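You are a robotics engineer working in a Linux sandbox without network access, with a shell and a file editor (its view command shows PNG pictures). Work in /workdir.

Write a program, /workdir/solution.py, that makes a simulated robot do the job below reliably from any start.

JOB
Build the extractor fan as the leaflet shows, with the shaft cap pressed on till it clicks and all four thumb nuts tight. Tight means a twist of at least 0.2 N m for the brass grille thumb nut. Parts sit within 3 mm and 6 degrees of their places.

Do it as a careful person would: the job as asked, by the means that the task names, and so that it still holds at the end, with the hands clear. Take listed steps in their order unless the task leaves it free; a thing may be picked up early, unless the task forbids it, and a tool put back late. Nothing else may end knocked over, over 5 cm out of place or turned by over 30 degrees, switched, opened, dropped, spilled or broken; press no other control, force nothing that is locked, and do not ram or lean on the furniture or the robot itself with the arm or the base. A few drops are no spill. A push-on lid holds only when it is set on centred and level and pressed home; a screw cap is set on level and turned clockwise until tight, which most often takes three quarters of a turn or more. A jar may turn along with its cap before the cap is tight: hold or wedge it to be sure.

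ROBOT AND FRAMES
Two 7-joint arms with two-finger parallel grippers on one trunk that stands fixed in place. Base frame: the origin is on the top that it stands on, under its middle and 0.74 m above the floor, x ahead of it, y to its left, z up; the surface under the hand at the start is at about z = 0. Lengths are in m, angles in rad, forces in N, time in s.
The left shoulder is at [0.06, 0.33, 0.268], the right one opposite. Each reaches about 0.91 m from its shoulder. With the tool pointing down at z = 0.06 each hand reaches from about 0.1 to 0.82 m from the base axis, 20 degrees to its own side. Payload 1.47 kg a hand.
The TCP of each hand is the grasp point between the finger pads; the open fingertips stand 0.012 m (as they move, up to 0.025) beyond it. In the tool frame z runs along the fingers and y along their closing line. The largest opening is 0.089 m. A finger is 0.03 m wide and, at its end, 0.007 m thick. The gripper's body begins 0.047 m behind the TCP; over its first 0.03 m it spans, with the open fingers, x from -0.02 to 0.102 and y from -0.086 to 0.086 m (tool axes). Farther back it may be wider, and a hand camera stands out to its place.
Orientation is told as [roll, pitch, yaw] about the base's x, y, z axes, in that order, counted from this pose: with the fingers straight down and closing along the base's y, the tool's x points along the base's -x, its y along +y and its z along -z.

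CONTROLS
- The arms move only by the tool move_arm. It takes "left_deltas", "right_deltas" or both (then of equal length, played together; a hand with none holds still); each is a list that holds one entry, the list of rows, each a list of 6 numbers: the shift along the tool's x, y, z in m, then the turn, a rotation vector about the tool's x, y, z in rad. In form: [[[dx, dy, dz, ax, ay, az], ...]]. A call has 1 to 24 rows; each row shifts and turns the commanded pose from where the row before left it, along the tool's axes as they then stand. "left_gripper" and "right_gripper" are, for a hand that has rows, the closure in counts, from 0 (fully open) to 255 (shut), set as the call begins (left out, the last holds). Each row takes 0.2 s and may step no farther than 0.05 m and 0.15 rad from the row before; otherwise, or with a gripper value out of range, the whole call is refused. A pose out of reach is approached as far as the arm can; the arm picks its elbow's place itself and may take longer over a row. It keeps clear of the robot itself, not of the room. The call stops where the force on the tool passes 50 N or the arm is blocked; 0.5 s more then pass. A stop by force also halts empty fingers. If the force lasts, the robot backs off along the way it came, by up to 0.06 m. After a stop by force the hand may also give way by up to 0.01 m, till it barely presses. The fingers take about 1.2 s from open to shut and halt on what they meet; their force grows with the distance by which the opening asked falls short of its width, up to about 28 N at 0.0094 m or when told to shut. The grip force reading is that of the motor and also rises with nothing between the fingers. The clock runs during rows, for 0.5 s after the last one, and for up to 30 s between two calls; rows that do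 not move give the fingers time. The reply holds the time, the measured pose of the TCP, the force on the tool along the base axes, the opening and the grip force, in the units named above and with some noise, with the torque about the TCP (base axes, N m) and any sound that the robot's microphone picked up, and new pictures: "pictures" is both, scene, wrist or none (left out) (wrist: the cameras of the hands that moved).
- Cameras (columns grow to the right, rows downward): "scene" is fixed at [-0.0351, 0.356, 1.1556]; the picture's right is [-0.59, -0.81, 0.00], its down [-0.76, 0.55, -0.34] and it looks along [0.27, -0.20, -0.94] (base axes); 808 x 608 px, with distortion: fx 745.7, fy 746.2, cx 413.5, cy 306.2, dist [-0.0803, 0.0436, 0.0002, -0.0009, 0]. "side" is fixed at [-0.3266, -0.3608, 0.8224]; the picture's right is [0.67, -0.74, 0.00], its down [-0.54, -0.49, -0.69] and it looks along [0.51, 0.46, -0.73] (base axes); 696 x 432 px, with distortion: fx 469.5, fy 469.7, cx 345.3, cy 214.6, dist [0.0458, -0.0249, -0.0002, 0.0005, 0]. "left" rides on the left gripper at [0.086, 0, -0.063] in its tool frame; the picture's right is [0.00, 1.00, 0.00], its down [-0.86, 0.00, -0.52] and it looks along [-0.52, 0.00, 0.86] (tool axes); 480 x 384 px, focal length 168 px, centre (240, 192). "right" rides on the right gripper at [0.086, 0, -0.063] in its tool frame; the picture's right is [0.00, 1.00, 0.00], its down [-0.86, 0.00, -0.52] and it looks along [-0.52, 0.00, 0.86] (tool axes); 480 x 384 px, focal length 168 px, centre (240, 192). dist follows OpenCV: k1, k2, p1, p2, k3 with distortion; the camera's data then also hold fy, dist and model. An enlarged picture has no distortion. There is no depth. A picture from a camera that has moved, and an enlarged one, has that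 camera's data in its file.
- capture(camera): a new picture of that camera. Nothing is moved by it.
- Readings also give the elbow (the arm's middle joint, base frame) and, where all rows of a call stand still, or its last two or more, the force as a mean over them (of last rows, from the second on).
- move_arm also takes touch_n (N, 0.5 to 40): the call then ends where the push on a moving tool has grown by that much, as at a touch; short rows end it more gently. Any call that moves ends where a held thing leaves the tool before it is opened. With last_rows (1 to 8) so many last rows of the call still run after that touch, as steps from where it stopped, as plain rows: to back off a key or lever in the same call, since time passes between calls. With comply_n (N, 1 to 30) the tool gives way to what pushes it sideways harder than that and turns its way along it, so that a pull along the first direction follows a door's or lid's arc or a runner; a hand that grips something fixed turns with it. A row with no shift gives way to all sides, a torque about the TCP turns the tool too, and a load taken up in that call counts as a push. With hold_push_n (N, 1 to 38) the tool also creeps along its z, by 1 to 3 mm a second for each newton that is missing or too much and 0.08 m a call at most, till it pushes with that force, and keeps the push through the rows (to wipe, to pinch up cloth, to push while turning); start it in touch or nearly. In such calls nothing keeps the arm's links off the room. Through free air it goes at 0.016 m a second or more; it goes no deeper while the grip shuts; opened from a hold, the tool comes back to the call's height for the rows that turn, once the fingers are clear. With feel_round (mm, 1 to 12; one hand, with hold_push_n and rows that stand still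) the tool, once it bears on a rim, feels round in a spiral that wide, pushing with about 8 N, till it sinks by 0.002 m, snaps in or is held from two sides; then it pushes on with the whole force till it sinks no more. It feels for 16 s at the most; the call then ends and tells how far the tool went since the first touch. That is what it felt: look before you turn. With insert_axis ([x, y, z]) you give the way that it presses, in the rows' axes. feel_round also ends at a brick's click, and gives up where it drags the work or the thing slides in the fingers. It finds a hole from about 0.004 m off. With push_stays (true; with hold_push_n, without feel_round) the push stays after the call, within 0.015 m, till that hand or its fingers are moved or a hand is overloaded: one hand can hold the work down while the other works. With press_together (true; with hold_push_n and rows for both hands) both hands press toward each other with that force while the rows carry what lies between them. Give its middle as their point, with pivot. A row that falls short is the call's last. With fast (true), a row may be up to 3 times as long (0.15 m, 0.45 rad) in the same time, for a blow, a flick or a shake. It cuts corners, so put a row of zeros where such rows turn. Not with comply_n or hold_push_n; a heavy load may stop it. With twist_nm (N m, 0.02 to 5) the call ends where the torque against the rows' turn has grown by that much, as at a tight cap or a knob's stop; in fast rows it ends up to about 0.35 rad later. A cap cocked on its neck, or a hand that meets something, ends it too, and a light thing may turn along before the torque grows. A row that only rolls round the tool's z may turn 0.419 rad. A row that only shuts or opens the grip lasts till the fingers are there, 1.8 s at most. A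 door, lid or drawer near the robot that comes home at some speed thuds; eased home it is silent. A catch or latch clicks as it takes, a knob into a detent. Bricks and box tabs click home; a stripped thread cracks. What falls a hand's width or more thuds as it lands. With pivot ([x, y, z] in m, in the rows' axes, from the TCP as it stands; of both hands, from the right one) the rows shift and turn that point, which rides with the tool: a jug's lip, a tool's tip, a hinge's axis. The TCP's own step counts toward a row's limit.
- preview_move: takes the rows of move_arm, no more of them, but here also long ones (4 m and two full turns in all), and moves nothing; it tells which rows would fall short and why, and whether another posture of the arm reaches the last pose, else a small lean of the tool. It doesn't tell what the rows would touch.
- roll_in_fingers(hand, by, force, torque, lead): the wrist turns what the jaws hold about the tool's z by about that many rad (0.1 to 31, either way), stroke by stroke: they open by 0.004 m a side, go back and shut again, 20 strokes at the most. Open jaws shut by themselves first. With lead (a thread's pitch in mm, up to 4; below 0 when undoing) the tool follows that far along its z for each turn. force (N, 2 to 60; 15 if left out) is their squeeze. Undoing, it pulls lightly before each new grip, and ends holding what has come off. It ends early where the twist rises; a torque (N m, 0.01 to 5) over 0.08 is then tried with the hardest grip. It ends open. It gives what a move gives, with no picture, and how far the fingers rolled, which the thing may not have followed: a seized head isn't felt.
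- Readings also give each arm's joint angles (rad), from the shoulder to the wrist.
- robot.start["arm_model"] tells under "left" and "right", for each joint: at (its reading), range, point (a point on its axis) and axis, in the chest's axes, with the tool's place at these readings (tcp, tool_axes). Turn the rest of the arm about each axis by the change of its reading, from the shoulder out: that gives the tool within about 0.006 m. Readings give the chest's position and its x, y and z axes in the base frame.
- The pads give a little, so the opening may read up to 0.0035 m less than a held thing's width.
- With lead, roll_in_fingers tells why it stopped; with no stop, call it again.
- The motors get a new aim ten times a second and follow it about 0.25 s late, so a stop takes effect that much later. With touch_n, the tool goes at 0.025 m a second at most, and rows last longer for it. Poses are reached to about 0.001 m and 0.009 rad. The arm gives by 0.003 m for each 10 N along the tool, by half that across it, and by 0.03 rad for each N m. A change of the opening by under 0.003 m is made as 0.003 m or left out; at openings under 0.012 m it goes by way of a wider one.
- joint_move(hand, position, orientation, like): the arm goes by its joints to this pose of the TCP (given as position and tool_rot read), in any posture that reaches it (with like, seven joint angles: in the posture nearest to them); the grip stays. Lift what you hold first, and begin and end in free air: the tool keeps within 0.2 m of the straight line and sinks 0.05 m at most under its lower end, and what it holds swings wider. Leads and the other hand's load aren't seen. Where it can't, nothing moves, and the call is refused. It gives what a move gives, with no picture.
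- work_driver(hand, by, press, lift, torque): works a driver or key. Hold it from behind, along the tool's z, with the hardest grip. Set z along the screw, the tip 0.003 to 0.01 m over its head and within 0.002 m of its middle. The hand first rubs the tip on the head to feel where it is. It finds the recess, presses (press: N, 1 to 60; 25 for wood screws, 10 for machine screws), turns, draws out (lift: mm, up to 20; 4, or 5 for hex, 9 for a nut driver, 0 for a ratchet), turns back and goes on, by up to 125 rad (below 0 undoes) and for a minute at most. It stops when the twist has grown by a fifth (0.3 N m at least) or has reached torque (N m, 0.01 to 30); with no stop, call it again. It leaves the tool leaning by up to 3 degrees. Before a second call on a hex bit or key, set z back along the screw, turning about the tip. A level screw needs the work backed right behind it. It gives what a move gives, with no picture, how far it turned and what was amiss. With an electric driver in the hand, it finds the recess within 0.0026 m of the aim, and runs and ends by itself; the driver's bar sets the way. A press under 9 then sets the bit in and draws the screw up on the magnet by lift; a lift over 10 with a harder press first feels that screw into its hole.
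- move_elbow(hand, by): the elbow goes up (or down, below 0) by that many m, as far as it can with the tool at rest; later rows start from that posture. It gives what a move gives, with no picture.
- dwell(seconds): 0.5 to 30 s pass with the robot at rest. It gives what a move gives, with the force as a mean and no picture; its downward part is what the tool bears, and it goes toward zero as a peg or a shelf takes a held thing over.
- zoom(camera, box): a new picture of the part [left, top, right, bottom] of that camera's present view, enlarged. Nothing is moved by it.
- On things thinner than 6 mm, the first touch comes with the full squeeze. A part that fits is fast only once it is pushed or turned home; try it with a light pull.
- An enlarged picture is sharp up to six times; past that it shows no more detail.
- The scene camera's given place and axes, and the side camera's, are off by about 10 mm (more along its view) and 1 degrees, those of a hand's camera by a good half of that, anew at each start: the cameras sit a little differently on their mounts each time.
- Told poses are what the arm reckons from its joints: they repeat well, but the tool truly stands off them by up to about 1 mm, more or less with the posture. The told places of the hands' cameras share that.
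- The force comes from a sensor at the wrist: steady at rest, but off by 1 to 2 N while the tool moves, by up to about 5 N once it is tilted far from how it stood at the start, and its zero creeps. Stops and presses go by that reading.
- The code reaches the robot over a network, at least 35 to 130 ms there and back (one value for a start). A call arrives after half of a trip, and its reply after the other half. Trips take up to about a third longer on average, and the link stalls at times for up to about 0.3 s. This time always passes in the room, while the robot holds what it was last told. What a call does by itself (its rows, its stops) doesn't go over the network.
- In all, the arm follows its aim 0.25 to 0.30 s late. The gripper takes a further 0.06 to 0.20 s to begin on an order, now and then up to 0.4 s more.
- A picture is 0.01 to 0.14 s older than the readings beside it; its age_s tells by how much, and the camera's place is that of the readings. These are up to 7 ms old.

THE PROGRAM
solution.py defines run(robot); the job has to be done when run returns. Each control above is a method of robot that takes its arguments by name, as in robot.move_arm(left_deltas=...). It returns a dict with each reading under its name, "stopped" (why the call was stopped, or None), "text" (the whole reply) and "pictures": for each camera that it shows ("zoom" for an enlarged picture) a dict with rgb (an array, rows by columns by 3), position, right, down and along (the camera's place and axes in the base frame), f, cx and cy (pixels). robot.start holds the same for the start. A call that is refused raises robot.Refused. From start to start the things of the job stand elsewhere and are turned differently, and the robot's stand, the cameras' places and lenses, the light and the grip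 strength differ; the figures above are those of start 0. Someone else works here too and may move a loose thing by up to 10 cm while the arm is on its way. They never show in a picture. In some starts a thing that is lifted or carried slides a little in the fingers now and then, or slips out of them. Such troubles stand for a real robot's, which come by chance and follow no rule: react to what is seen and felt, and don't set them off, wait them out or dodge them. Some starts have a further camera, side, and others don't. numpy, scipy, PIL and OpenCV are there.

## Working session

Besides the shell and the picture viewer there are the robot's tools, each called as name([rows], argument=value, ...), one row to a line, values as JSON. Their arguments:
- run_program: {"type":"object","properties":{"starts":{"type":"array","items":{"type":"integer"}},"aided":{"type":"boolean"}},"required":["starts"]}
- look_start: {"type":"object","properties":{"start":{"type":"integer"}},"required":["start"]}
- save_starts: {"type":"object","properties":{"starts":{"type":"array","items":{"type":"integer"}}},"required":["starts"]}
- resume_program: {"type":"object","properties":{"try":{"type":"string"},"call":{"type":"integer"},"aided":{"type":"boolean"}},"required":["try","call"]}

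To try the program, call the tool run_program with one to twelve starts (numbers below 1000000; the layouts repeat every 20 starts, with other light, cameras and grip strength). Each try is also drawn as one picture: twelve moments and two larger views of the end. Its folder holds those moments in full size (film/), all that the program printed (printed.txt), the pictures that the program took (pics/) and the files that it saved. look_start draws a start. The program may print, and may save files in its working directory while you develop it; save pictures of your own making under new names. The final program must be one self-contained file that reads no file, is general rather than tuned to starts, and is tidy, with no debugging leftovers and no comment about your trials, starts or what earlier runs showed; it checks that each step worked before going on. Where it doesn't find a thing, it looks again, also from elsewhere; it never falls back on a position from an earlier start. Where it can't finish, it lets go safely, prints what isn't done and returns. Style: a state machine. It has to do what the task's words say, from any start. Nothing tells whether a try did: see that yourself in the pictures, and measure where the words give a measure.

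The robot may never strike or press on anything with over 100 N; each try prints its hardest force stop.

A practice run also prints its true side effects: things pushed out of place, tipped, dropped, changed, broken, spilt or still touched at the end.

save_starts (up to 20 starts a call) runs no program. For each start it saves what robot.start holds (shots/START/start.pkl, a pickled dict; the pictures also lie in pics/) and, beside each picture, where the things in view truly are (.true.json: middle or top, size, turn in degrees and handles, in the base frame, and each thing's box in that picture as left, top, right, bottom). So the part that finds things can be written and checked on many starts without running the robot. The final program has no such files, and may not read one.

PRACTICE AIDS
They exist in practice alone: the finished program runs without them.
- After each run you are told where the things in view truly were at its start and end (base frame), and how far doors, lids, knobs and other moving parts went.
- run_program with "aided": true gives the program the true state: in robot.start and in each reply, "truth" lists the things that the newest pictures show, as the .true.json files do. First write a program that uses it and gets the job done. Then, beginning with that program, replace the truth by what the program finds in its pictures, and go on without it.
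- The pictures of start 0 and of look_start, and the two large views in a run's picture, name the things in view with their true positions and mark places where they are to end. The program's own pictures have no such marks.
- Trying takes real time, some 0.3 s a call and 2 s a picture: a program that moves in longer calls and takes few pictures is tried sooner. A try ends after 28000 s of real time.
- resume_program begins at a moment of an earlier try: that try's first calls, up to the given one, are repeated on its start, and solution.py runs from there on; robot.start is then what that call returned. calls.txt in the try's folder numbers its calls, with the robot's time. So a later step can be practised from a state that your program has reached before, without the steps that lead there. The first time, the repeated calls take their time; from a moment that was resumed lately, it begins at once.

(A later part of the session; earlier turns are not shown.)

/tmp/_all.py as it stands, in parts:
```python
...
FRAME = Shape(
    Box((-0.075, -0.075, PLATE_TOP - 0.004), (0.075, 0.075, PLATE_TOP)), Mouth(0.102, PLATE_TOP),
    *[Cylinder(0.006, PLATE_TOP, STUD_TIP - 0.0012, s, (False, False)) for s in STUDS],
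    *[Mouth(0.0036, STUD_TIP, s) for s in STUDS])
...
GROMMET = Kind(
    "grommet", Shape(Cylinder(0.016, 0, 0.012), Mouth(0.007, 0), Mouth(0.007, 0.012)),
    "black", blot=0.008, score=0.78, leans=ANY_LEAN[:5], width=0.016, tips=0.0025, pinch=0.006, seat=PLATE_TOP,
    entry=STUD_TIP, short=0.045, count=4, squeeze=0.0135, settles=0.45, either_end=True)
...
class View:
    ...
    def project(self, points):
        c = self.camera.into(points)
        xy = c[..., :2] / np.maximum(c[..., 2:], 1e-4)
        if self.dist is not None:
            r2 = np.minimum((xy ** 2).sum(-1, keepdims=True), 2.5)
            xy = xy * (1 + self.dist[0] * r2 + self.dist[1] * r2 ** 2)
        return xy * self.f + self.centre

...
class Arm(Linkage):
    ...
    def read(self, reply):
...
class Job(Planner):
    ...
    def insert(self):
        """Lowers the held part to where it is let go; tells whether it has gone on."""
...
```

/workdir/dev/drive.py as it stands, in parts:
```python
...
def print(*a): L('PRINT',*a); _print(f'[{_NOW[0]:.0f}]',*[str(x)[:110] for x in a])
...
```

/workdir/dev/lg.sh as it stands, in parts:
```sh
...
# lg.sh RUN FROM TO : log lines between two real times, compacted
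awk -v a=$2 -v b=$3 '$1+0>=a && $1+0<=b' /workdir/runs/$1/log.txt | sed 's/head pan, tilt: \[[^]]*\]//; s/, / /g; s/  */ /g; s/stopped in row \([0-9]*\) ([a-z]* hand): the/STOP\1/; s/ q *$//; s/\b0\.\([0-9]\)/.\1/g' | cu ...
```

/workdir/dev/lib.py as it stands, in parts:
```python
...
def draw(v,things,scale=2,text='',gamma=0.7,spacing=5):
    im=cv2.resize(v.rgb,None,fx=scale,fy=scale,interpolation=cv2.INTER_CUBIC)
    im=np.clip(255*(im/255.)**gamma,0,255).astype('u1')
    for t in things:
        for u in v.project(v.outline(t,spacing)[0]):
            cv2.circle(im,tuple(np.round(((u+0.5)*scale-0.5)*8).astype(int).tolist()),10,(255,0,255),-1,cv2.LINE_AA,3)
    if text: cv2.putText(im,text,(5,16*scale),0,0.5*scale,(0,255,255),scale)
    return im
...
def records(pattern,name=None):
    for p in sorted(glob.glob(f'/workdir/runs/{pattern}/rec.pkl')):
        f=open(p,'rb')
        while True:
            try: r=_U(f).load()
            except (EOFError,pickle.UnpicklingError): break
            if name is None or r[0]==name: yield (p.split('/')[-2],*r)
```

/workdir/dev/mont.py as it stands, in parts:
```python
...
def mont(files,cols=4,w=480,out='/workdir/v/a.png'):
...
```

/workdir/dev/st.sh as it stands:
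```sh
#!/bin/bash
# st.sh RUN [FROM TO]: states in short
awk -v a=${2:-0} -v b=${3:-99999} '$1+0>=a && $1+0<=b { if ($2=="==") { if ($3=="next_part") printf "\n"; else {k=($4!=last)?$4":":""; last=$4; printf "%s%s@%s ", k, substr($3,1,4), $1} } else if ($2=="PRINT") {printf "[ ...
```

View /workdir/runs/020_start40/film.png

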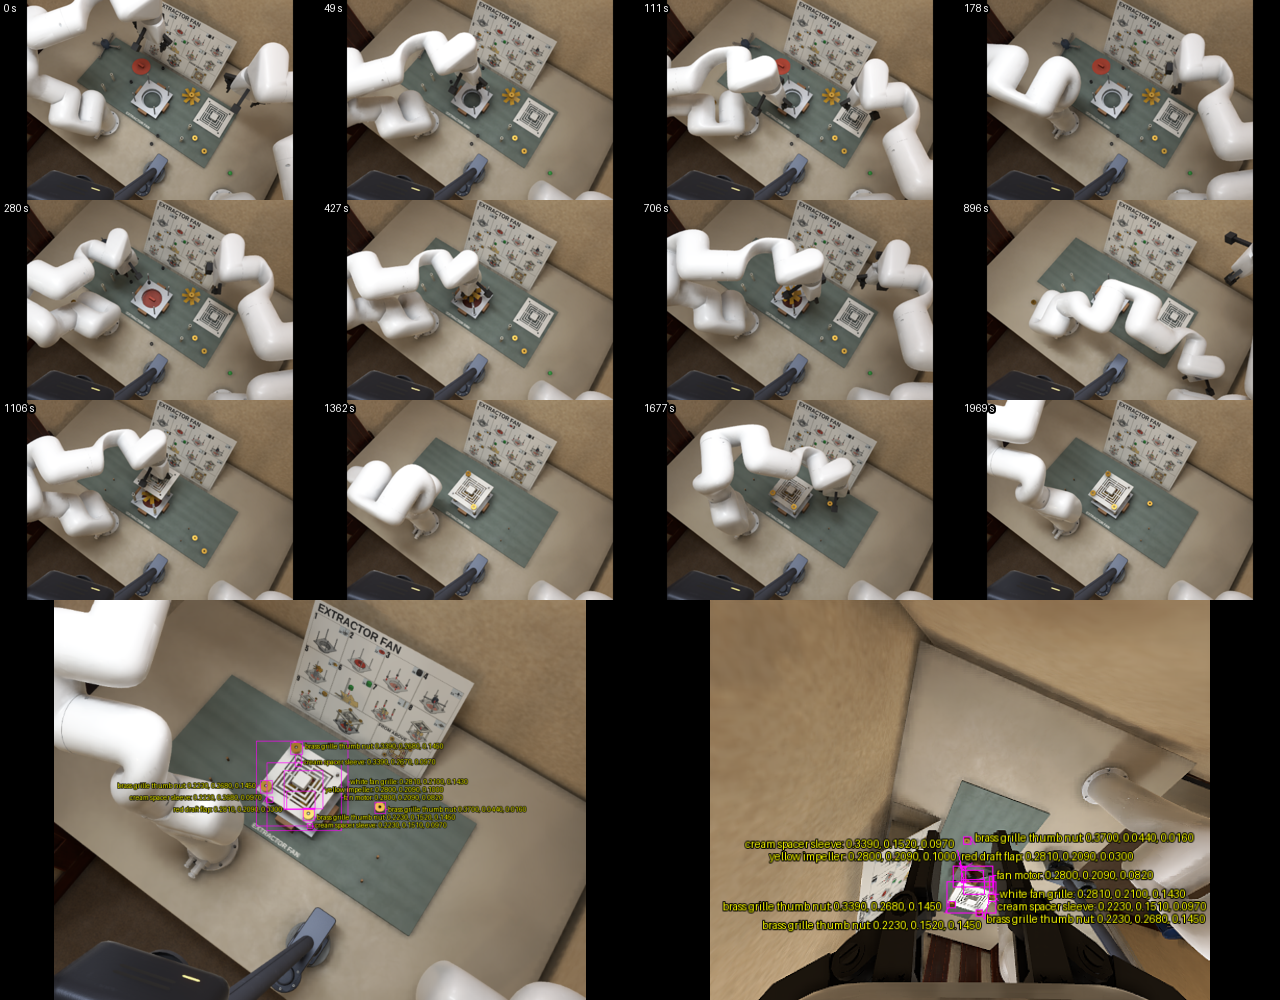

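```bash
cd /workdir && for s in 40 49; do echo == $s; grep "fit locate_fan thing\|== next_part" runs/020_start$s/log.txt | awk '$1+0<3540' | sed 's/fit locate_fan thing//; s/t0.00//; s/moved.*//; s/== next_part/\n/; s/t=.*//; s/  */ /g; s/0\.\([0-9]\)/.\1/g' | tr -d '\n' | sed 's/ \([a-z]\{3,\}\)/\n\1/g' | sed 's/ [0-9]* \[/ [/g; s/ \.0[0-9]* *\]/]/g' | cut -c1-330; echo; done
```

```text
== 40
 316  None  [.2796 .2095] y-.01 s.93  [.2799 .2097] y-.01 s.89  [.28 .2099] y-.01 s.91  370 
flap  [.2786 .2103] y-.01 s.84  [.279 .21] y-.02 s.78  [.2794 .2107] y-.02 s.81  484 
grommet  [.2803 .21] y-.02 s.90  [.2811 .2102] y-.02 s.77  [.2813 .2098] y-.02 s.90  525 
grommet  [.2794 .2097] y-.02 s.90  [.2797 .2094] y-.02 s.83  [.2795 .2095] y-.02 s.87  575 
grommet  [.2806 .2114] y-.02 s.85  [.2806 .2109] y-.02 s.79  [.2804 .2109] y-.02 s.86  [.2805 .2105] y-.02 s.83  [.2805 .2099] y-.03 s.87  634 
grommet  [.2793 .2098] y-.03 s.89  [.2795 .2098] y-.03 s.87  [.2797 .21] y-.03 s.89  678 
motor  [.279 .21] y-.03 s.87  [.2795 .2101] y-.03 s.84  [.2797 .21] y-.03 s.88  [.2802 .2095] y-.03 s.88  904 
impeller  [.2795 .21] y-.03 s.92  [.2795 .21] y-.03 s.89  [.2798 .2099] y-.03 s.89  1701 
cap  [.2789 .2102] y-.03 s.88  [.279 .21] y-.03 s.84  [.2798 .2104] y-.02 s.89  1793 
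sleeve  [.2809 .2097] y-.02 s.89  [.2812 .2095] y-.01 s.81  [.2816 .2096] y-.01 s.82  2085 
sleeve  [.2799 .2095] y-.01 s.93  [.2801 .2092] y-.01 s.88  [.2803 .2091] y-.01 s.84  2133 
sleeve  [.281 .2109] y-.01 s.92  [.2812 .2107] y-.01 s.83  [.2815 .2102] y-.00 s.88  2285 
sleeve  [.2808 .2101] y-.00 s.90  [.2809 .2101] y-.00 s.90  [.2811 .2095] y-.00 s.93  2323 
grille  [.2805 .21] y-.01 s.80  [.2805 .2103] y-.01 s.79  [.2804 .21] y-.01 s.87  [.2795 .2107] y-.01 s.83  2791 
nut  [.2818 .2094] y-.01 s.80  [.2817 .2095] y-.02 s.79  [.2813 .2099] y-.01 s.84  [.2813 .2094] y-.03 s.81  3131 
nut  [.2802 .2093] y-.03 s.91  [.2805 .2094] y-.03 s.91  [.2805 .2094] y-.03 s.00  [.2792 .2092] y-.03 s.71  3503 
nut  [.2783 .2096] y-.03 s.76  [.2786 .2093] y-.03 s.68 

== 49
 309  None  [.28 .1101] y-.01 s.95  [.2797 .1103] y-.01 s.91  [.2798 .1102] y-.00 s.91  367 
flap  [.2795 .1101] y-.01 s.90  [.2795 .1101] y-.01 s.90  [.2801 .1105] y-.00 s.86  417 
grommet  [.2809 .1106] y-.00 s.91  [.2808 .1101] y.00 s.87  [.2804 .11] y.00 s.88  476 
grommet  [.2802 .1099] y-.00 s.84  [.2801 .1099] y.00 s.84  [.2799 .1099] y-.00 s.88  585 
grommet  [.2799 .1088] y.01 s.88  [.28 .1086] y.01 s.86  [.2803 .1093] y.01 s.88  632 
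grommet  [.2803 .11] y-.00 s.90  [.2802 .1101] y-.00 s.88  [.2801 .1101] y-.01 s.90  676 
motor  [.28 .1099] y-.01 s.90  [.2802 .1101] y-.01 s.86  [.2804 .1101] y-.01 s.90  [.2804 .11] y-.01 s.89  877 
impeller  [.2809 .1092] y.01 s.92  [.281 .1093] y.01 s.91  [.2816 .1097] y.01 s.88  [.2813 .1095] y.01 s.91  1043 
cap  [.2812 .1085] y.01 s.91  [.2815 .1087] y.01 s.87  [.2819 .1093] y.01 s.84  1137 
sleeve  [.2805 .1101] y.01 s.93  [.2806 .1101] y.01 s.89  [.2809 .11] y.01 s.86  1184 
sleeve  [.2803 .1098] y-.01 s.92  [.2803 .1098] y-.01 s.90  [.2803 .1095] y-.01 s.84  1234 
sleeve  [.2809 .1101] y-.01 s.90  [.2807 .1103] y-.01 s.87  [.2808 .1098] y.00 s.86  1499 
sleeve  [.2815 .1096] y.02 s.93  [.2815 .1096] y.02 s.94  [.2813 .109] y.02 s.94  1541 
grille  [.2804 .1099] y.01 s.96  [.28 .1099] y.00 s.93  [.28 .1103] y.00 s.88  [.2803 .1107] y-.01 s.80  2091 
nut  [.2811 .1101] y-.00 s.77  [.2808 .1103] y-.01 s.74  [.2807 .1102] y-.01 s.71  [.2806 .1105] y-.01 s.88  2444 
nut  [.2802 .1102] y-.01 s.88  [.28 .1102] y-.01 s.88  [.2799 .1103] y-.00 s.75  [.2803 .1103] y-.00 s.92  2930 
nut  [.2806 .1096] y.01 s.94  [.2801 .1097] y.01 s.90  [.2806 .11] y.00 s.85  [.2806 .11] y.00 s.00  3427 
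nut 
```

```bash
cd /workdir && cat > /tmp/t1.py <<'E'
exec(open('/workdir/dev/lib.py').read())
R=[r for r in records('020_start40','locate_fan') if r[2][1].shape is FRAME]
print(len(R))
ims=[]
i0=[i for i,r in enumerate(R) if r[3].score<0.77 and r[3].score>0][0]
for i,r in enumerate(R):
    if i>=len(R)-36 and i<len(R)-28: print(i,r[3].thing.pose.p,r[3].thing.pose.yaw,r[3].score,len(r[2][0]))
for i in (len(R)-33,len(R)-31,len(R)-27):
    r=R[i]
    for v in r[2][0]:
        ims.append(draw(v,[r[3].thing],1,text=f'{i} {r[3].score:.2f} {r[3].thing.pose.yaw:.3f}'))
print([im.shape for im in ims])
import inspect; print(inspect.signature(mont))
pickle.dump(ims,open('/tmp/ims.pkl','wb'))
E
OMP_NUM_THREADS=1 python /tmp/t1.py; cat dev/mont.py
```

```text
86
50 [0.2802 0.2093 0.009 ] -0.025181579811302694 0.9075478655472291 1
51 [0.2805 0.2094 0.0098] -0.026384176565570624 0.9091317534113821 2
52 [0.2805 0.2094 0.009 ] -0.026384176565570624 0.0 2
53 [0.2792 0.2092 0.009 ] -0.03173128657680511 0.7055004127334613 2
54 [0.2783 0.2096 0.009 ] -0.033911876327081356 0.7568379900899592 1
55 [0.2786 0.2093 0.0094] -0.03384093733009023 0.676055127174123 2
56 [0.2785 0.2093 0.0089] -0.034687547680299836 0.6612145274417797 2
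57 [0.2783 0.2096 0.009 ] -0.03427901134616876 0.7493083815454024 2
[(384, 480, 3), (384, 480, 3), (384, 480, 3), (384, 480, 3), (384, 480, 3), (384, 480, 3)]
(files, cols=4, w=480, out='/workdir/v/a.png')
import sys,glob
from PIL import Image, ImageDraw
def mont(files,cols=4,w=480,out='/workdir/v/a.png'):
    ims=[Image.open(f).convert('RGB') if isinstance(f,str) else Image.fromarray(f) for f in files]
    h=int(w*ims[0].height/ims[0].width); rows=(len(ims)+cols-1)//cols
    M=Image.new('RGB',(cols*w,rows*h))
    for i,im in enumerate(ims):
        im=im.resize((w,h),Image.BICUBIC)
        if isinstance(files[i],str): ImageDraw.Draw(im).text((3,3),files[i].split('/')[-1][:-4],fill=(255,0,255))
        M.paste(im,((i%cols)*w,(i//cols)*h))
    M.save(out)
if __name__=='__main__':
    run=glob.glob(f'/workdir/runs/{int(sys.argv[1]):03d}_*')[0]
    fs=sorted(f for f in glob.glob(run+'/pics/*.png') if not f.split('/')[-1].startswith('000'))
    fs=eval('fs[%s]'%sys.argv[2]) if ':' in sys.argv[2] else [fs[int(i)] for i in sys.argv[2].split(',')]
    mont(fs,int(sys.argv[3]) if len(sys.argv)>3 else 4,int(sys.argv[4]) if len(sys.argv)>4 else 480)
```

```bash
cd /workdir && cat > /tmp/t1.py <<'E'
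exec(open('/workdir/dev/lib.py').read())
R=[r for r in records('020_start40','locate_fan') if r[2][1].shape is FRAME]
ims=[]
for i in (53,55,59):
    r=R[i]
    for v in r[2][0]:
        ims.append(draw(v,[r[3].thing],2,text=f'{i} {r[3].score:.2f} {r[3].thing.pose.yaw:.3f}'))
mont(ims,3,620)
E
OMP_NUM_THREADS=1 python /tmp/t1.py
```

```text
(no output)
```

View /workdir/v/a.png

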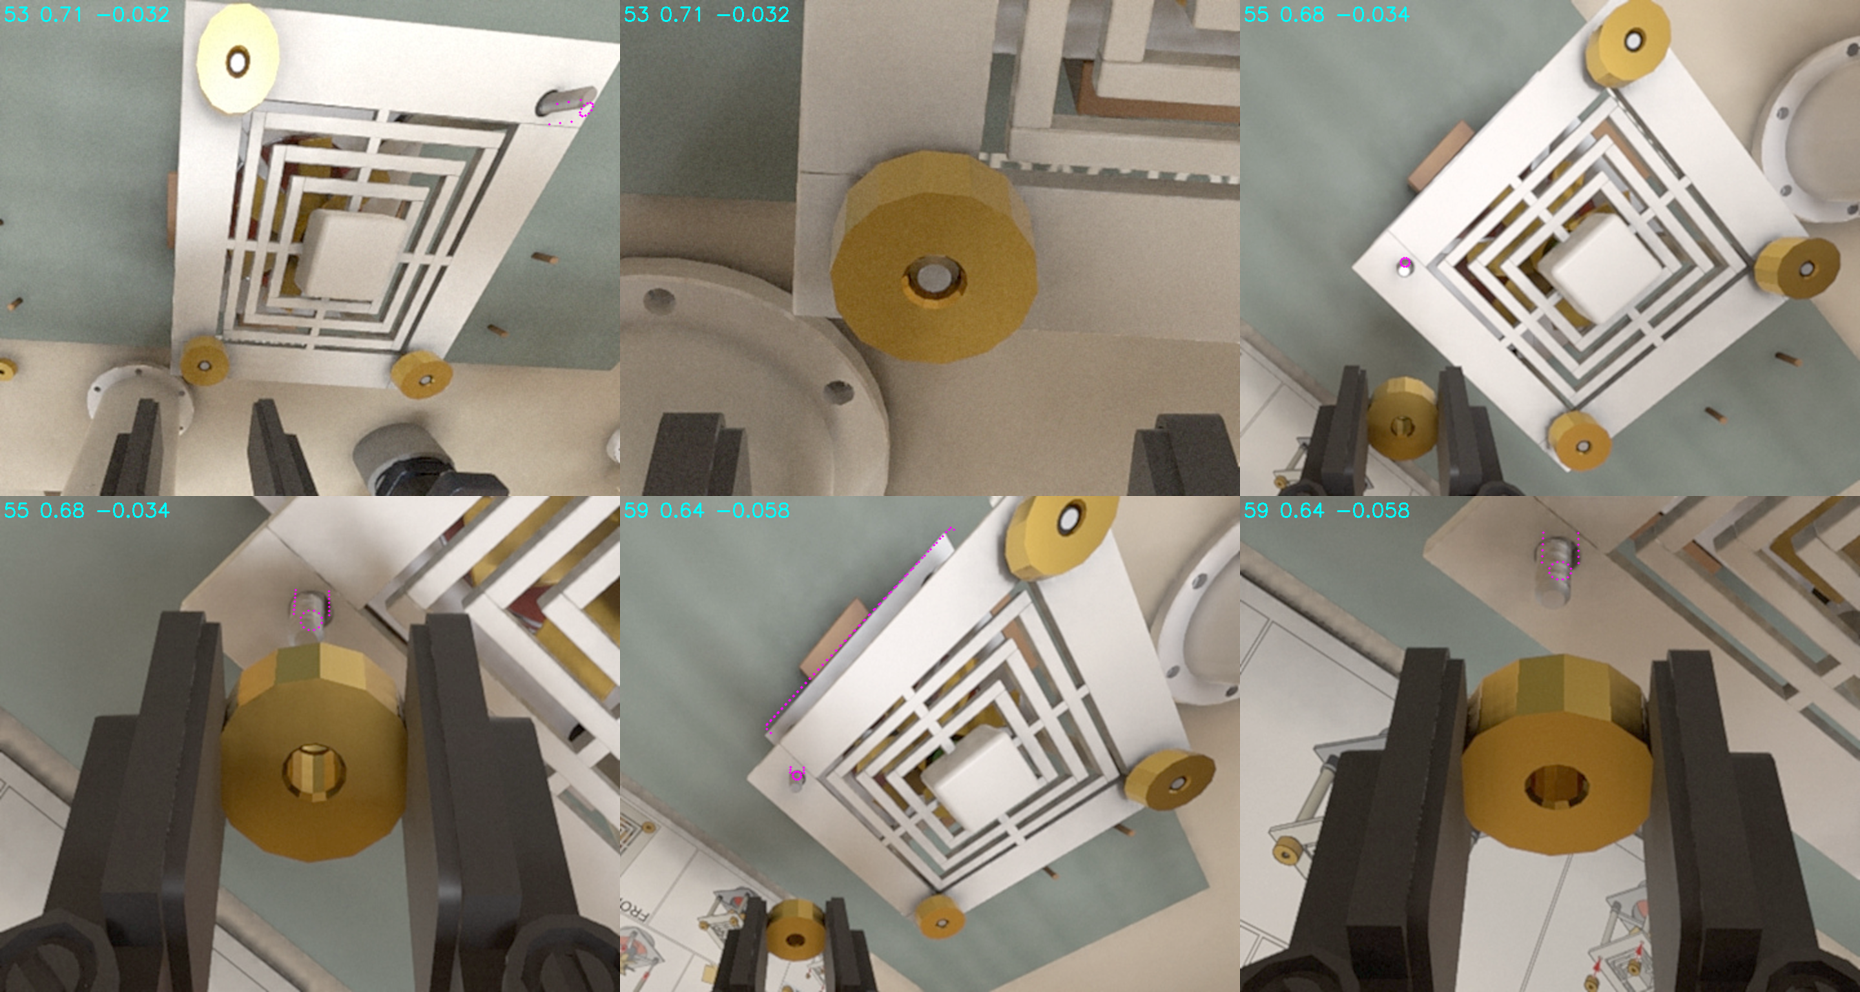

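```bash
cd /workdir && for d in runs/01[5-9]_* runs/020_*; do [ -f $d/log.txt ] && echo $(basename $d) grips: $(grep "== grip" $d/log.txt | awk '{print substr($4,1,3)}' | uniq -c | awk '{printf "%s%s ",$2,$1}') '|' $(grep PRINT $d/log.txt | grep -i "left the\|does not show\|slid" | sed 's/.*PRINT//' | cut -c1-40 | tr '\n' ';'); done; grep -h -A8 "== grip grommet" runs/020_*/log.txt | grep -c . ; for s in 40 41 42 44 48 49; do awk '/== grip grommet/{g=1} /== (check|recover|find)/{g=0} g&&/in hand/' runs/020_start$s/log.txt | sed 's/in hand//; s/  */ /g' | cut -c1-80 | head -20; done | head -50
```

```text
015_start44 grips: |
015_start45 grips: |
015_start48 grips: |
015_start51 grips: |
016_start44 grips: |
016_start48 grips: |
016_start49 grips: |
016_start51 grips: |
017_start42 grips: |
017_start43 grips: |
018_start42 grips: fla1 |
018_start43 grips: |
019_start42 grips: fla18 |
019_start43 grips: fla2 gro6 mot1 imp1 cap1 sle4 gri1 nut2 | GRIP: the grommet does not show between; GRIP: the grommet does not show between;
020_start40 grips: fla1 gro4 mot1 imp1 cap3 sle4 gri1 nut11 | FIT: the grommet has left the fingers;
020_start41 grips: fla1 gro3 |
020_start42 grips: fla1 gro1 |
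020_start44 grips: fla1 gro5 | FIT: the left arm was stopped on its wa; GRIP: the left hand was stopped: stoppe;
020_start48 grips: fla1 |
020_start49 grips: fla1 gro5 mot1 imp1 cap1 sle4 gri1 nut5 | GRIP: the left hand was stopped: stoppe;
179
 390 True [-0.7 -0.3 0.4] [-0.2 0.6 0. ] err[ 0.2 0.8 -0.8] tilt 0/1
 393 True [-0.5 -0. 0.4] [-0. -0. 0.] err[ 0.9 1. -1. ] tilt 0/0
 395 True [-0.6 -0.3 -0.1] [ 0.1 -0.1 -0. ] err[ 0.7 0.8 -0.4] tilt 0/0
 412 True [-0.2 -0.1 -1.8] [ -0.4 -16. -1.3] err[ 0.5 -0.2 -0.3] tilt 16/16
 502 True [-0.9 -0.8 0.3] [ 0.1 0.2 -0. ] err[ 0.2 1. -1. ] tilt 0/1
 506 True [-0.2 0.2 0.2] [ 0.2 0.1 -0. ] err[ 1.1 1.4 -0.9] tilt 0/0
 509 True [ 0.1 -0.2 0.3] [ 0. 0.1 -0. ] err[ 1.1 1.2 -0.6] tilt 0/0
 514 True [ 0.4 0.1 -0.4] [ 0.1 0.1 -0. ] err[ 0.9 0.4 -0.7] tilt 0/0
 550 True [-0.3 -0.5 0.2] [ 0.2 0.3 -0. ] err[ 0.4 0.5 -0.5] tilt 0/0
 556 True [-0.7 -0.1 0.2] [-0. 0. 0.] err[ 1.7 0.6 -0.6] tilt 0/0
 558 True [ 0. -0.1 0.4] [-0. 0.1 0. ] err[ 1.3 0.6 -0.7] tilt 0/1
 564 True [ 0.2 -0. -0.5] [ 0.1 -0.1 -0. ] err[ 1.1 0.4 -0.7] tilt 0/0
 593 True [-1. -1. 0.2] [-0. -1.1 -0. ] err[ 1.1 -0.9 -1.1] tilt 1/0
 596 True [-0.1 0.4 0.5] [0.1 0.9 0. ] err[ 1.5 0.1 -0.8] tilt 1/1
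 600 True [ 0.1 0.2 -0. ] [0.1 0.1 0. ] err[ 1.2 -0.5 -0.7] tilt 0/0
 418 True [-0.6 -0.6 0.3] [ 0. 0.3 -0. ] err[-0. -0. -0.3] tilt 1/1
 421 True [-0.5 0.2 0.2] [ 0.3 -0.1 -0. ] err[0.1 0.3 0.2] tilt 1/1
 423 True [ 0.2 -0.2 0.4] [ 0.3 -0.2 -0. ] err[-0.4 0.5 -0.5] tilt 0/0
 427 True [ 0.3 0.1 -0.6] [ 0.1 -0. -0. ] err[-0. 0.5 0.3] tilt 0/0
 454 True [-0.3 -0.5 0.3] [ 0.1 0.5 -0. ] err[ 0.3 -0. 0.5] tilt 1/1
 456 True [0.3 0.3 0.4] [ 0.2 -0.2 -0. ] err[ 0.4 0.8 -0.1] tilt 0/0
 459 True [-0.3 -0.2 -0.4] [ 0.1 0.2 -0. ] err[-0.3 0.8 0.4] tilt 0/0
 462 True [ 0.2 -0.1 -0.4] [-0.1 -1.6 -0.1] err[-0.2 -0.3 0.8] tilt 2/2
 333 True [-1. 0.2 0.2] [ 0. -0.1 0. ] err[ 0.7 -1.3 -0.5] tilt 1/1
 335 True [ 0.2 -0.3 0. ] [0.1 0. 0. ] err[ 0.5 -1.3 -0.1] tilt 0/0
 338 True [-0.5 -0.1 0.5] [ 0.3 -0.5 0. ] err[ 0.7 -2. -1.3] tilt 0/0
 342 True [ 0.4 0.1 -0.6] [-0.1 -0.5 -0. ] err[ 0.6 -1. 0.1] tilt 1/1
 325 True [-0.7 0. 0.1] [-0. -0.5 -0. ] err[-0. -1.9 -0.5] tilt 1/1
 328 True [-0. -0.3 0.1] [0.1 0.3 0. ] err[-0.1 -1.8 0.1] tilt 0/1
 330 True [-0.1 -0.2 0.5] [ 0.3 -0.2 0. ] err[-0.3 -2. -0.8] tilt 0/1
 334 True [ 0.3 0.5 -1.1] [-0. 0.2 0. ] err[-0.4 -1.4 -0.2] tilt 0/0
 357 True [-0.6 -0.2 1.4] [ 0. 0.2 -0. ] err[-0.5 -0.9 0. ] tilt 0/0
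 579 True [-0.5 0.4 0.1] [-0. 0.3 -0. ] err[-0.7 0.2 -0.2] tilt 0/1
 583 True [-0.1 0.5 0.3] [ 0.3 -0.6 0. ] err[-1. -0.9 0.2] tilt 1/1
 587 True [-0.1 0.1 0.1] [ 0.4 -0.3 0.1] err[-0.5 -1. -0. ] tilt 0/0
 608 True [-1. -0.2 -1.4] [-0.3 -9.5 -0.9] err[-0.9 -0.2 0.4] tilt 10/11
 816 True [-0.5 -0.2 0.3] [ 0.3 0.5 -0. ] err[-0.2 -0. -1.2] tilt 0/0
 819 True [-0.3 -0.2 0.1] [ 0. 0.2 -0. ] err[ 0.6 0.1 -0.3] tilt 0/0
 821 True [-0.1 0.2 -0. ] [-0.2 -0. 0. ] err[ 0.3 0.4 -0.4] tilt 0/0
 825 True [-0.2 -0.2 -0.9] [ 0. -4.3 -0. ] err[0.1 0.5 0.3] tilt 4/5
 382 True [-0.8 0.4 0.8] [-0.1 0. -0. ] err[-0.2 -0.7 -1. ] tilt 1/1
 384 True [-0.1 -0. 0.3] [-0.2 -0.3 -0. ] err[-0.4 -0.9 -0.9] tilt 0/0
 387 True [-0.6 0.1 0.2] [-0.1 0.1 -0. ] err[-0.1 -0.8 -1.1] tilt 0/1
 405 True [-0. 0.2 -2. ] [ -0.6 -13.1 -1.9] err[ 0.2 -0.1 0.1] tilt 13/13
 436 True [-1.3 0.1 0.8] [-0.1 0.2 0. ] err[ 1.3 0.3 -0.9] tilt 0/0
 440 True [-0.2 0.2 0.3] [ 0.1 -0. -0. ] err[ 1.6 0.2 -0.7] tilt 0/1
 442 True [ 0.1 -0.4 0.3] [-0.1 0.1 0. ] err[ 1.3 -0.2 -1. ] tilt 0/0
 460 True [-0.2 0. -1.9] [-0.1 -9.8 -0.1] err[ 0.7 0.2 -1. ] tilt 10/11
 549 True [-0.5 0.1 0.4] [-0.2 -0. -0. ] err[-0.7 0. -0.2] tilt 0/0
 552 True [-0.1 -0. 0.1] [ 0.1 -0. 0. ] err[-0.4 -0.1 -0.5] tilt 0/0
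```

```bash
cd /workdir && cat > /tmp/t1.py <<'E'
exec(open('/workdir/dev/lib.py').read())
ims=[]
for pat in ('020_start40','020_start49'):
    R=[r for r in records(pat,'fit_held') if r[2][1].kind is GROMMET and r[3]]
    for i in (0,2,3):
        r=R[i]; v=r[2][0]
        im=draw(v,[r[3].thing],2,text=f'{i} {r[3].score:.2f}',gamma=0.5)
        c=(v.project(r[3].thing.middle)*2).astype(int); x0,y0=max(c[0]-250,0),max(c[1]-250,0)
        ims.append(cv2.resize(im[y0:y0+500,x0:x0+500],(500,500)))
fs=sorted(glob.glob('/workdir/runs/006*/pics/*.png')); print(len(fs),[f.split('/')[-1] for f in fs][:40])
mont(ims,3,500)
E
OMP_NUM_THREADS=1 python /tmp/t1.py
```

```text
34 ['000_left.png', '000_right.png', '000_scene.png', '000_side.png', '020_zoom.png', '023_zoom.png', '026_zoom.png', '029_zoom.png', '032_scene.png', '039_zoom.png', '042_zoom.png', '045_zoom.png', '048_zoom.png', '051_scene.png', '058_zoom.png', '061_zoom.png', '064_zoom.png', '067_zoom.png', '070_scene.png', '079_zoom.png', '081_zoom.png', '085_zoom.png', '087_zoom.png', '091_scene.png', '098_zoom.png', '100_zoom.png', '104_zoom.png', '106_zoom.png', '109_scene.png', '117_zoom.png', '119_zoom.png', '123_zoom.png', '125_zoom.png', '129_scene.png']
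```

View /workdir/v/a.png

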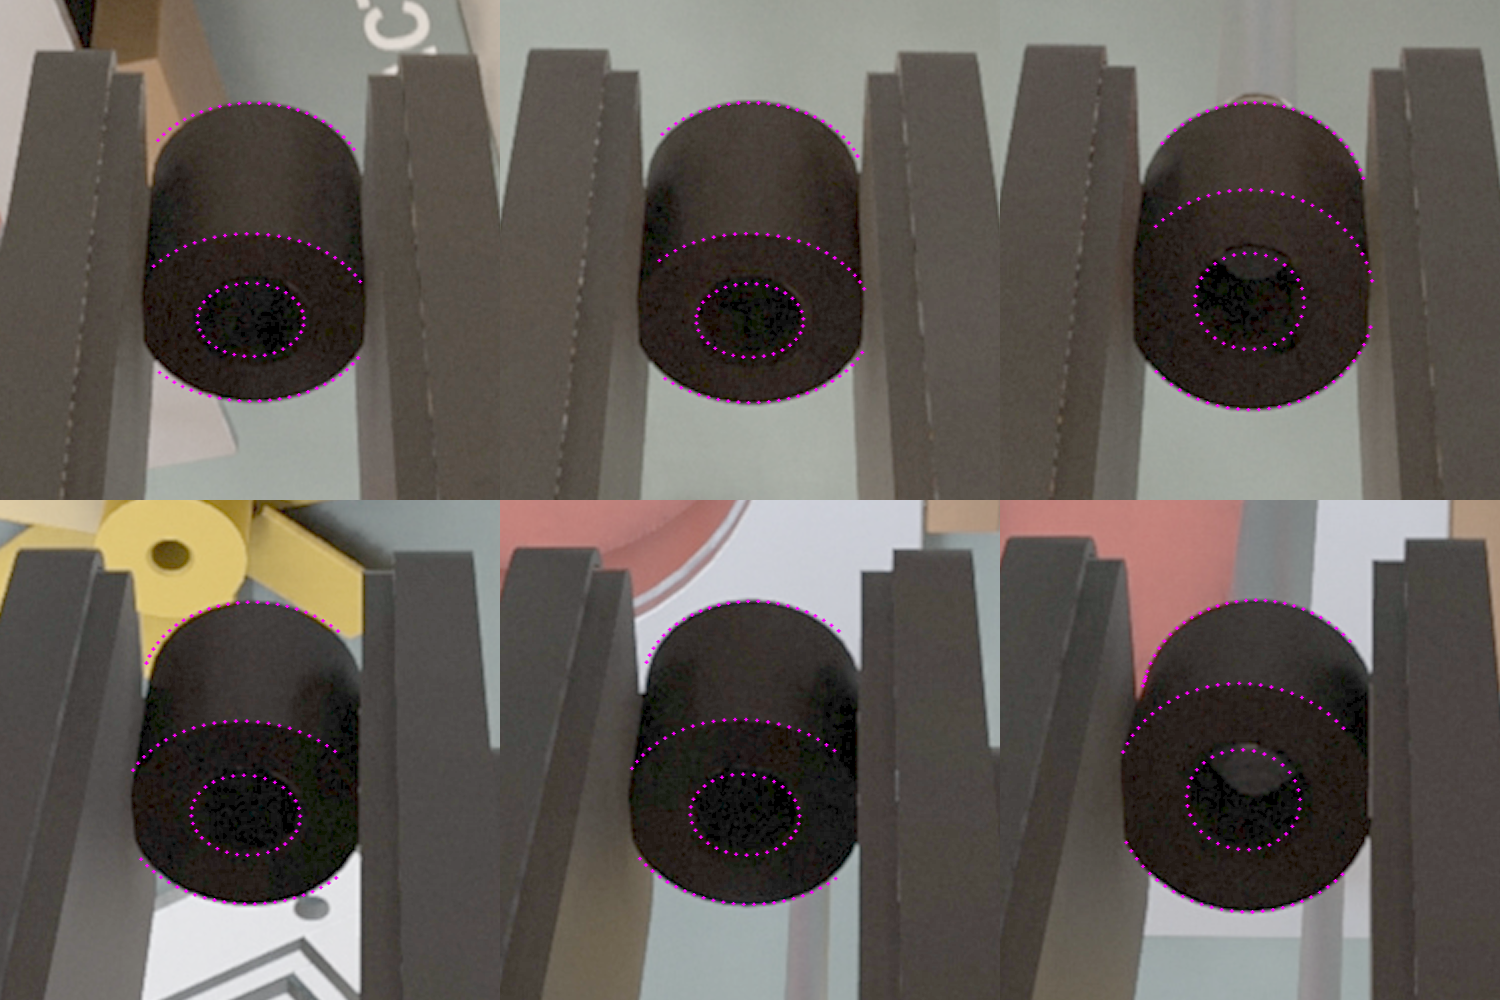

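```bash
cd /workdir && cat runs/006*/printed.txt | cut -c1-170 | head -24; cat runs/006*/pics/023_zoom.json | tr -d ' \n' | cut -c1-500; echo; python - <<'E'
import sys; sys.path.insert(0,'/workdir/dev')
from mont import mont
import glob
d=glob.glob('/workdir/runs/006*')[0]
mont([f'{d}/pics/{n:03d}_zoom.png' for n in (20,23,26,29,39,42,45,48)],4,400)
E
```

```text
jm t 2.7 l [0.33, 0.1003, 0.2] [0.0, 0.003, 1.567] F [0.0, 0.0, 0.3] T [0.01, -0.01, 0.0] w 0.0888 0.0 []
   like [ 0.71 -0.36  0.    2.48  0.    1.02 -0.87] 0.0 got [0.689, -0.36, 0.014, 2.484, 0.009, 1.016, -0.878] real 1.59
grip 200 t 4.6 l [0.3303, 0.1003, 0.1998] [0.002, 0.003, 1.567] F [-0.1, 0.0, 0.0] T [0.0, -0.02, 0.01] w 0.0188 0.0 []
go t 6.1 l [0.3291, 0.1004, 0.045] [0.0, -0.005, 1.571] F [0.0, 0.1, 0.2] T [0.0, 0.0, 0.0] w 0.0188 0.0 []
mat t 8.3 l [0.3305, 0.1, 0.0343] [-0.002, -0.004, 1.571] F [-0.2, 0.3, 0.7] T [0.01, 0.0, 0.0] w 0.0188 0.4 ["stopped in row 8 (left hand): the force on the tool changed
go t 9.8 l [0.3303, 0.1005, 0.2005] [-0.005, -0.002, 1.571] F [0.1, 0.0, 0.2] T [0.0, 0.01, 0.0] w 0.0188 0.0 []
jm t 12.4 l [0.3298, 0.022, 0.2004] [0.0, -0.004, 0.0] F [-0.2, 0.1, 0.1] T [-0.01, -0.03, 0.0] w 0.0188 0.1 []
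   like [ 0.85 -0.17  0.    2.31  0.    1.   -2.29] 0.0 got [0.895, -0.169, -0.04, 2.307, -0.012, 1.004, -2.279] real 1.39
grip 255 t 13.7 l [0.3298, 0.022, 0.1993] [0.002, -0.004, 0.0] F [-0.1, 0.1, 0.3] T [-0.01, -0.02, 0.0] w 0.0 22.8 []
go t 15.0 l [0.3292, 0.0219, 0.0796] [0.002, 0.005, 0.0] F [0.0, 0.2, 0.1] T [0.0, 0.0, 0.01] w 0.0 22.8 []
plate t 17.2 l [0.3302, 0.0215, 0.0693] [0.0, 0.004, 0.0] F [-0.2, 0.2, 0.6] T [0.0, 0.0, 0.02] w 0.0 21.8 ["stopped in row 8 (left hand): the force on the tool changed b
go t 18.8 l [0.3299, 0.0221, 0.2206] [-0.004, 0.002, 0.0] F [0.0, 0.1, 0.2] T [-0.01, 0.0, 0.0] w 0.0 22.3 []
jm t 21.0 l [0.4552, 0.1198, 0.2196] [0.0, 0.003, 1.571] F [-0.1, 0.0, 0.1] T [0.0, -0.02, 0.0] w 0.0 22.5 []
   like [ 0.49 -0.06  0.    2.14  0.    1.07 -1.08] 0.0 got [0.592, -0.065, -0.101, 2.138, -0.005, 1.065, -1.077] real 1.7
down t 25.9 l [0.455, 0.1205, 0.0404] [-0.003, 0.0, 1.571] F [-0.1, 0.1, 0.3] T [-0.02, -0.02, 0.0] w 0.0281 0.0 []
grip 255 t 27.5 l [0.455, 0.1205, 0.0404] [-0.003, 0.0, 1.571] F [-0.2, 0.2, 0.1] T [-0.05, -0.03, 0.0] w 0.0119 28.0 []
lift t 29.3 l [0.4553, 0.1196, 0.2401] [-0.001, -0.002, 1.571] F [0.0, 0.2, -0.4] T [-0.02, 0.0, -0.01] w 0.0119 28.0 []
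jm t 31.7 l [0.3301, -0.04, 0.2396] [-0.003, 0.0, 1.571] F [-0.1, 0.2, -0.2] T [-0.02, -0.03, 0.01] w 0.0119 27.8 []
   like [ 0.94 -0.05  0.    2.06  0.    1.13 -0.63] 0.0 got [0.658, -0.047, 0.278, 2.059, 0.012, 1.126, -0.641] real 1.87
above t 33.2 l [0.33, -0.0394, 0.0971] [0.0, 0.002, 1.57] F [0.0, 0.0, -0.3] T [-0.01, 0.02, 0.01] w 0.0119 27.5 []
PUT flap t 36.3 l [0.3308, -0.0387, 0.0503] [0.002, 0.002, 1.57] F [0.1, 0.2, 0.7] T [0.0, -0.03, 0.0] w 0.0119 27.7 ["stopped in row 4 (left hand): the force on the tool
grip 186 t 38.6 l [0.3296, -0.0396, 0.0505] [0.002, 0.002, 1.57] F [0.0, 0.2, 0.1] T [-0.02, -0.01, 0.01] w 0.0241 0.0 []
up t 40.3 l [0.329, -0.0403, 0.2401] [0.002, 0.004, 1.57] F [-0.1, -0.1, -0.1] T [0.02, -0.01, 0.02] w 0.0241 0.2 []
   TRUTH [([0.331, -0.04, 0.03], -90.0, 0, [0.019, 0.04])]
{"position":[0.4558,0.0333,0.3034],"right":[-1.0,0.0006,-0.0015],"down":[-0.0003,0.856,0.517],"along":[0.0017,0.517,-0.856],"f":368.1,"cx":241.1,"cy":94.5,"age_s":0.103}
```

View /workdir/v/a.png

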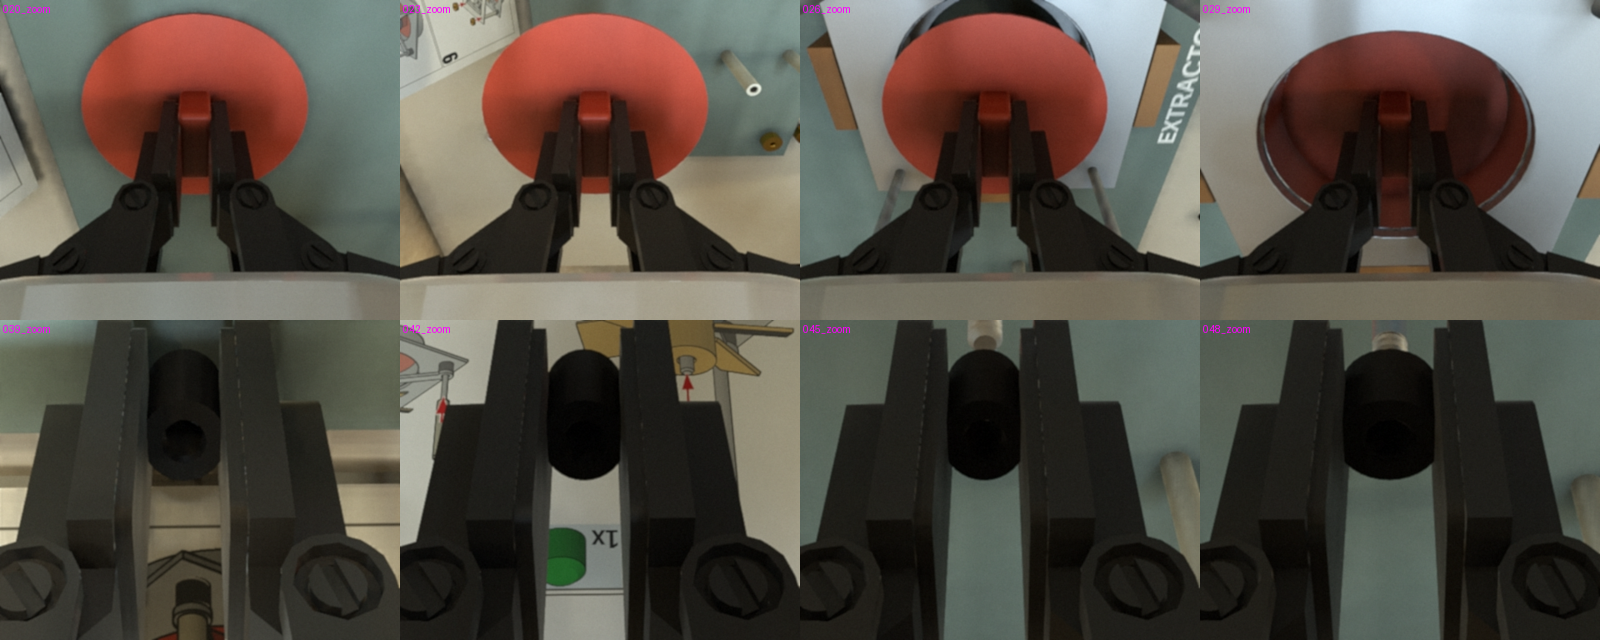

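```bash
cd /workdir && cat dev/ed.py dev/fake.py dev/t_plan.py | head -120; dev/st.sh 020_start44 0 9999 1500; grep -n "recognise grommet\|refit" runs/020_start44/log.txt | tail -5 | cut -c1-200
```

```text
def sub(f,a,b,n=1):
    f='/workdir/src/'+f if not f.startswith('/') else f
    s=open(f).read(); assert s.count(a)>=1,(f,a); assert n!=1 or s.count(a)==1,('many',f,a); open(f,'w').write(s.replace(a,b))
def block(f,a,b,new):
    f='/workdir/src/'+f; s=open(f).read(); i=s.index(a); j=s.index(b,i+1) if b else len(s); open(f,'w').write(s[:i]+new+s[j:])
class FakeRobot:
    """kinematic stand-in for testing the planner"""
    class Refused(Exception): pass
    def __init__(s,n):
        s.start=start(n); s.state=dict(s.start); s.state['stopped']=None; s.moves=[]
    def joint_move(s,hand,position,orientation,like):
        s.state.update({hand+'_position':position,hand+'_tool_rot':orientation,hand+'_joint angles':like}); s.moves.append((hand,np.round(position,2))); return s.state
    def move_arm(s,**k):
        for h in ('left','right'):
            if h+'_gripper' in k: s.state[h+'_width']=0.0888*(1-k[h+'_gripper']/255)
        return s.state
exec(open('/workdir/dev/lib.py').read()); exec(open('/workdir/dev/data.py').read()); exec(open('/workdir/dev/fake.py').read())
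# planner test on saved layouts with truth
def things_of(s):
    T={}
    for c in ('scene','side','left','right'):
        f=f'/workdir/shots/{s}/pics/000_{c}.true.json'
        if os.path.exists(f):
            for t in json.load(open(f))['things']: T[tuple(t['centre'])]=t
    return list(T.values())
_go=Cell.go
def go(self,arm,run,tool):
    ok=_go(self,arm,run,tool)
    if not ok and os.environ.get('DBG'):
        idle=self.other(arm); swept=[t for q in run for t in arm.bulk(q)]
        pk=list(self.refuges(idle,[])); cl=list(self.refuges(idle,swept))
        print('NOGO',arm.hand,'from',arm.tool.p.round(2),arm.posture.round(1),'to',tool.p.round(2),run[0].round(1),'idlegap',round(least_gap(swept,idle.bulk(),0.05),3),'park',len(pk),len(cl),'route alone',arm.route(run[0],self.obstacles(arm)) is not None,'rooms',[round(arm.room(q,self.obstacles(arm)),3) for q in (arm.posture,run[0])],
          'idle',idle.tool.p.round(2),idle.posture.round(1),[(arm.route(run[0],self.obstacles(arm)+idle.bulk(p[0])) is not None, idle.route(p[0],self.obstacles(idle)+arm.bulk()) is not None) for p in cl[:4]])
    return ok
Cell.go=go
for s in map(int,sys.argv[1:]):
    r=FakeRobot(s); J=Job(r); b=J.bench; b.lay_out(upright(frame_xy(s)))
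    for t in things_of(s):
        th=true_thing(t)
        if t['tilt']>3:
            k=th.kind; th=k.at(Pose(R=turn(np.radians(t['tilt'])*heading(np.radians(t['yaw'])))@th.pose.R))
            th=th.at(th.pose.shifted(vec(*t['centre'])-th.middle))
            lv=min((0,MAT_TOP),key=lambda z:abs(z-th.foot)); 
            if th.foot<0: th=th.at(th.pose.shifted(-Z*th.foot))
        b.loose.append(th)
    b.fixtures+=[Thing(PEG,x.pose) for x in b.lying(SLEEVE)]
    out=[]; T0=time.time()
    for kind in LEAFLET_ORDER:
        while b.unfitted(kind) and b.lying(kind):
            t0=time.time(); p=J.set_out(J.picks(b.lying(kind))); dt=time.time()-t0
            if not p:
                t0=time.time(); p=J.set_out(J.picks(b.neighbours(b.lying(kind)),True)); out.append('ASIDE')
            if not p:
                out.append(f'\n  NOPICK {kind.name} {[x.pose.p.round(3) for x in b.lying(kind)]} {dt:.1f}s\n'); th=b.lying(kind)[0]; b.forget(th); b.fitted.append(kind.at(Pose(b.seat(kind)))); continue
            a=p.arm; k=p.thing.kind
            a.posture,a.tool=p.run[-1],p.tools[-1]
            b.forget(p.thing); a.load=p.load; a.opening=k.width
            pitch=angle(p.load.pose.axis,-Z); pin=p.load.pose.out(Z*k.pinch)
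            tag=f'{k.name[:3]}:{a.hand[0]}'+(f' p{pitch:.2f} w{p.tools[1].R[2,0]:.2f} al{pin[0]*1e3:.0f} d{(fingertip(k.width)-pin[2])*1e3:.0f}' if pitch>0.16 or abs(pin[0])>1e-4 else '')+(f' o{p.opening-k.width:.3f}' if p.opening-k.width<0.01 else '')+(f' {dt:.0f}s' if dt>3 else '')
            if p.direct:
                f=J.set_out(J.fittings(a,a.load))
                if not f: tag+=' NOFIT'
                else: a.posture,a.tool=f.run[1],f.tools[1]
                a.load=None; part=kind.at(b.frame@Pose(b.seat(kind)))
                if kind is NUT:
                    q=J.set_out(J.descents(part,part.pose.p+Z*0.0055,NUT_OPENING))
                    tag+=f' scr{q.arm.hand[0]}{(len(q.run)-2)*ROLL_STEP:.1f}' if q else ' NOSCREW'
                if kind in PRESS_FITS:
                    q=J.set_out(J.descents(part,part.pose.p+Z*0.02,0.011)); tag+='' if q else ' NOPRESS'
                b.fitted.append(kind.at(Pose(b.seat(kind))))
            else:
                f=J.set_out(J.set_downs(a,a.load)); part=a.load.at(f.tools[1]@a.load.pose)
                tag+=f' SET t{part.pose.tilt:.2f} drop{(part.foot-MAT_TOP)*1e3:.1f}'; a.load=None
                b.note(k.at(upright(flat(part.middle)+Z*MAT_TOP)) if part.pose.tilt<0.5 else part)
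            out.append(tag)
    print(s,f'{time.time()-T0:.0f}s',len(r.moves),' | '.join(out),flush=True)
None:set_@0 
flap:find@228 appr@232 grip@241 fit@253 chec@307 
grommet:find@308 appr@312 grip@316 fit@325 chec@339 
find@340 appr@343 grip@348 fit@357 [FIT: the left arm was stopped on its way: stopped ] reco@360 find@363 appr@566 grip@567 fit@579 chec@650 
find@651 appr@748 grip@750 [GRIP: the left hand was stopped: stopped in row 2 ] reco@757 find@761 appr@807 grip@809 fit@816 chec@831 
find@832 appr@850 find@860 [FIND: there is no way to take the grommet] reco@866 find@873 [FIND: there is no way to take the grommet] reco@952 find@954 [FIND: there is no way to take the grommet] reco@1027 find@1029 [FIND: there is no way to take the grommet] reco@1099 find@1101 [FIND: there is no way to take the grommet] reco@1184 find@1187 [FIND: there is no way to take the grommet] reco@1275 find@1277 [FIND: there is no way to take the grommet] reco@1365 find@1368 [FIND: there is no way to take the grommet] with@1462 [Not fitted: grommet x1, motor x1, impeller x1, cap] 

359: 1192   recognise grommet [ 0.2648 -0.026   0.0045] grommet[ 0.2639 -0.0343  0.0143] t1.56 y-0.02 s0.90 err[ 0.  -0.3 -1.6] tilt 90/90
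360: 1216   recognise grommet [ 0.3489 -0.0556  0.109 ] grommet[ 0.3612 -0.0564  0.0991] t1.12 y-0.01 s0.79 err[ 90.3 -54.   50.7] tilt 64/0
367: 1282   recognise grommet [ 0.2648 -0.0259  0.0045] grommet[ 0.2642 -0.0223  0.0145] t1.58 y-0.03 s0.88 err[ 0.  -0.3 -1.5] tilt 91/90
374: 1373   recognise grommet [ 0.2649 -0.0258  0.0045] grommet[ 0.264  -0.0342  0.0143] t1.57 y-0.03 s0.90 err[ 0.1 -0.2 -1.7] tilt 90/90
375: 1390   recognise grommet [ 0.3489 -0.0555  0.109 ] grommet[ 0.3569 -0.0623  0.1117] t1.12 y-0.01 s0.79 err[ 86.  -59.9  63.3] tilt 64/0
```

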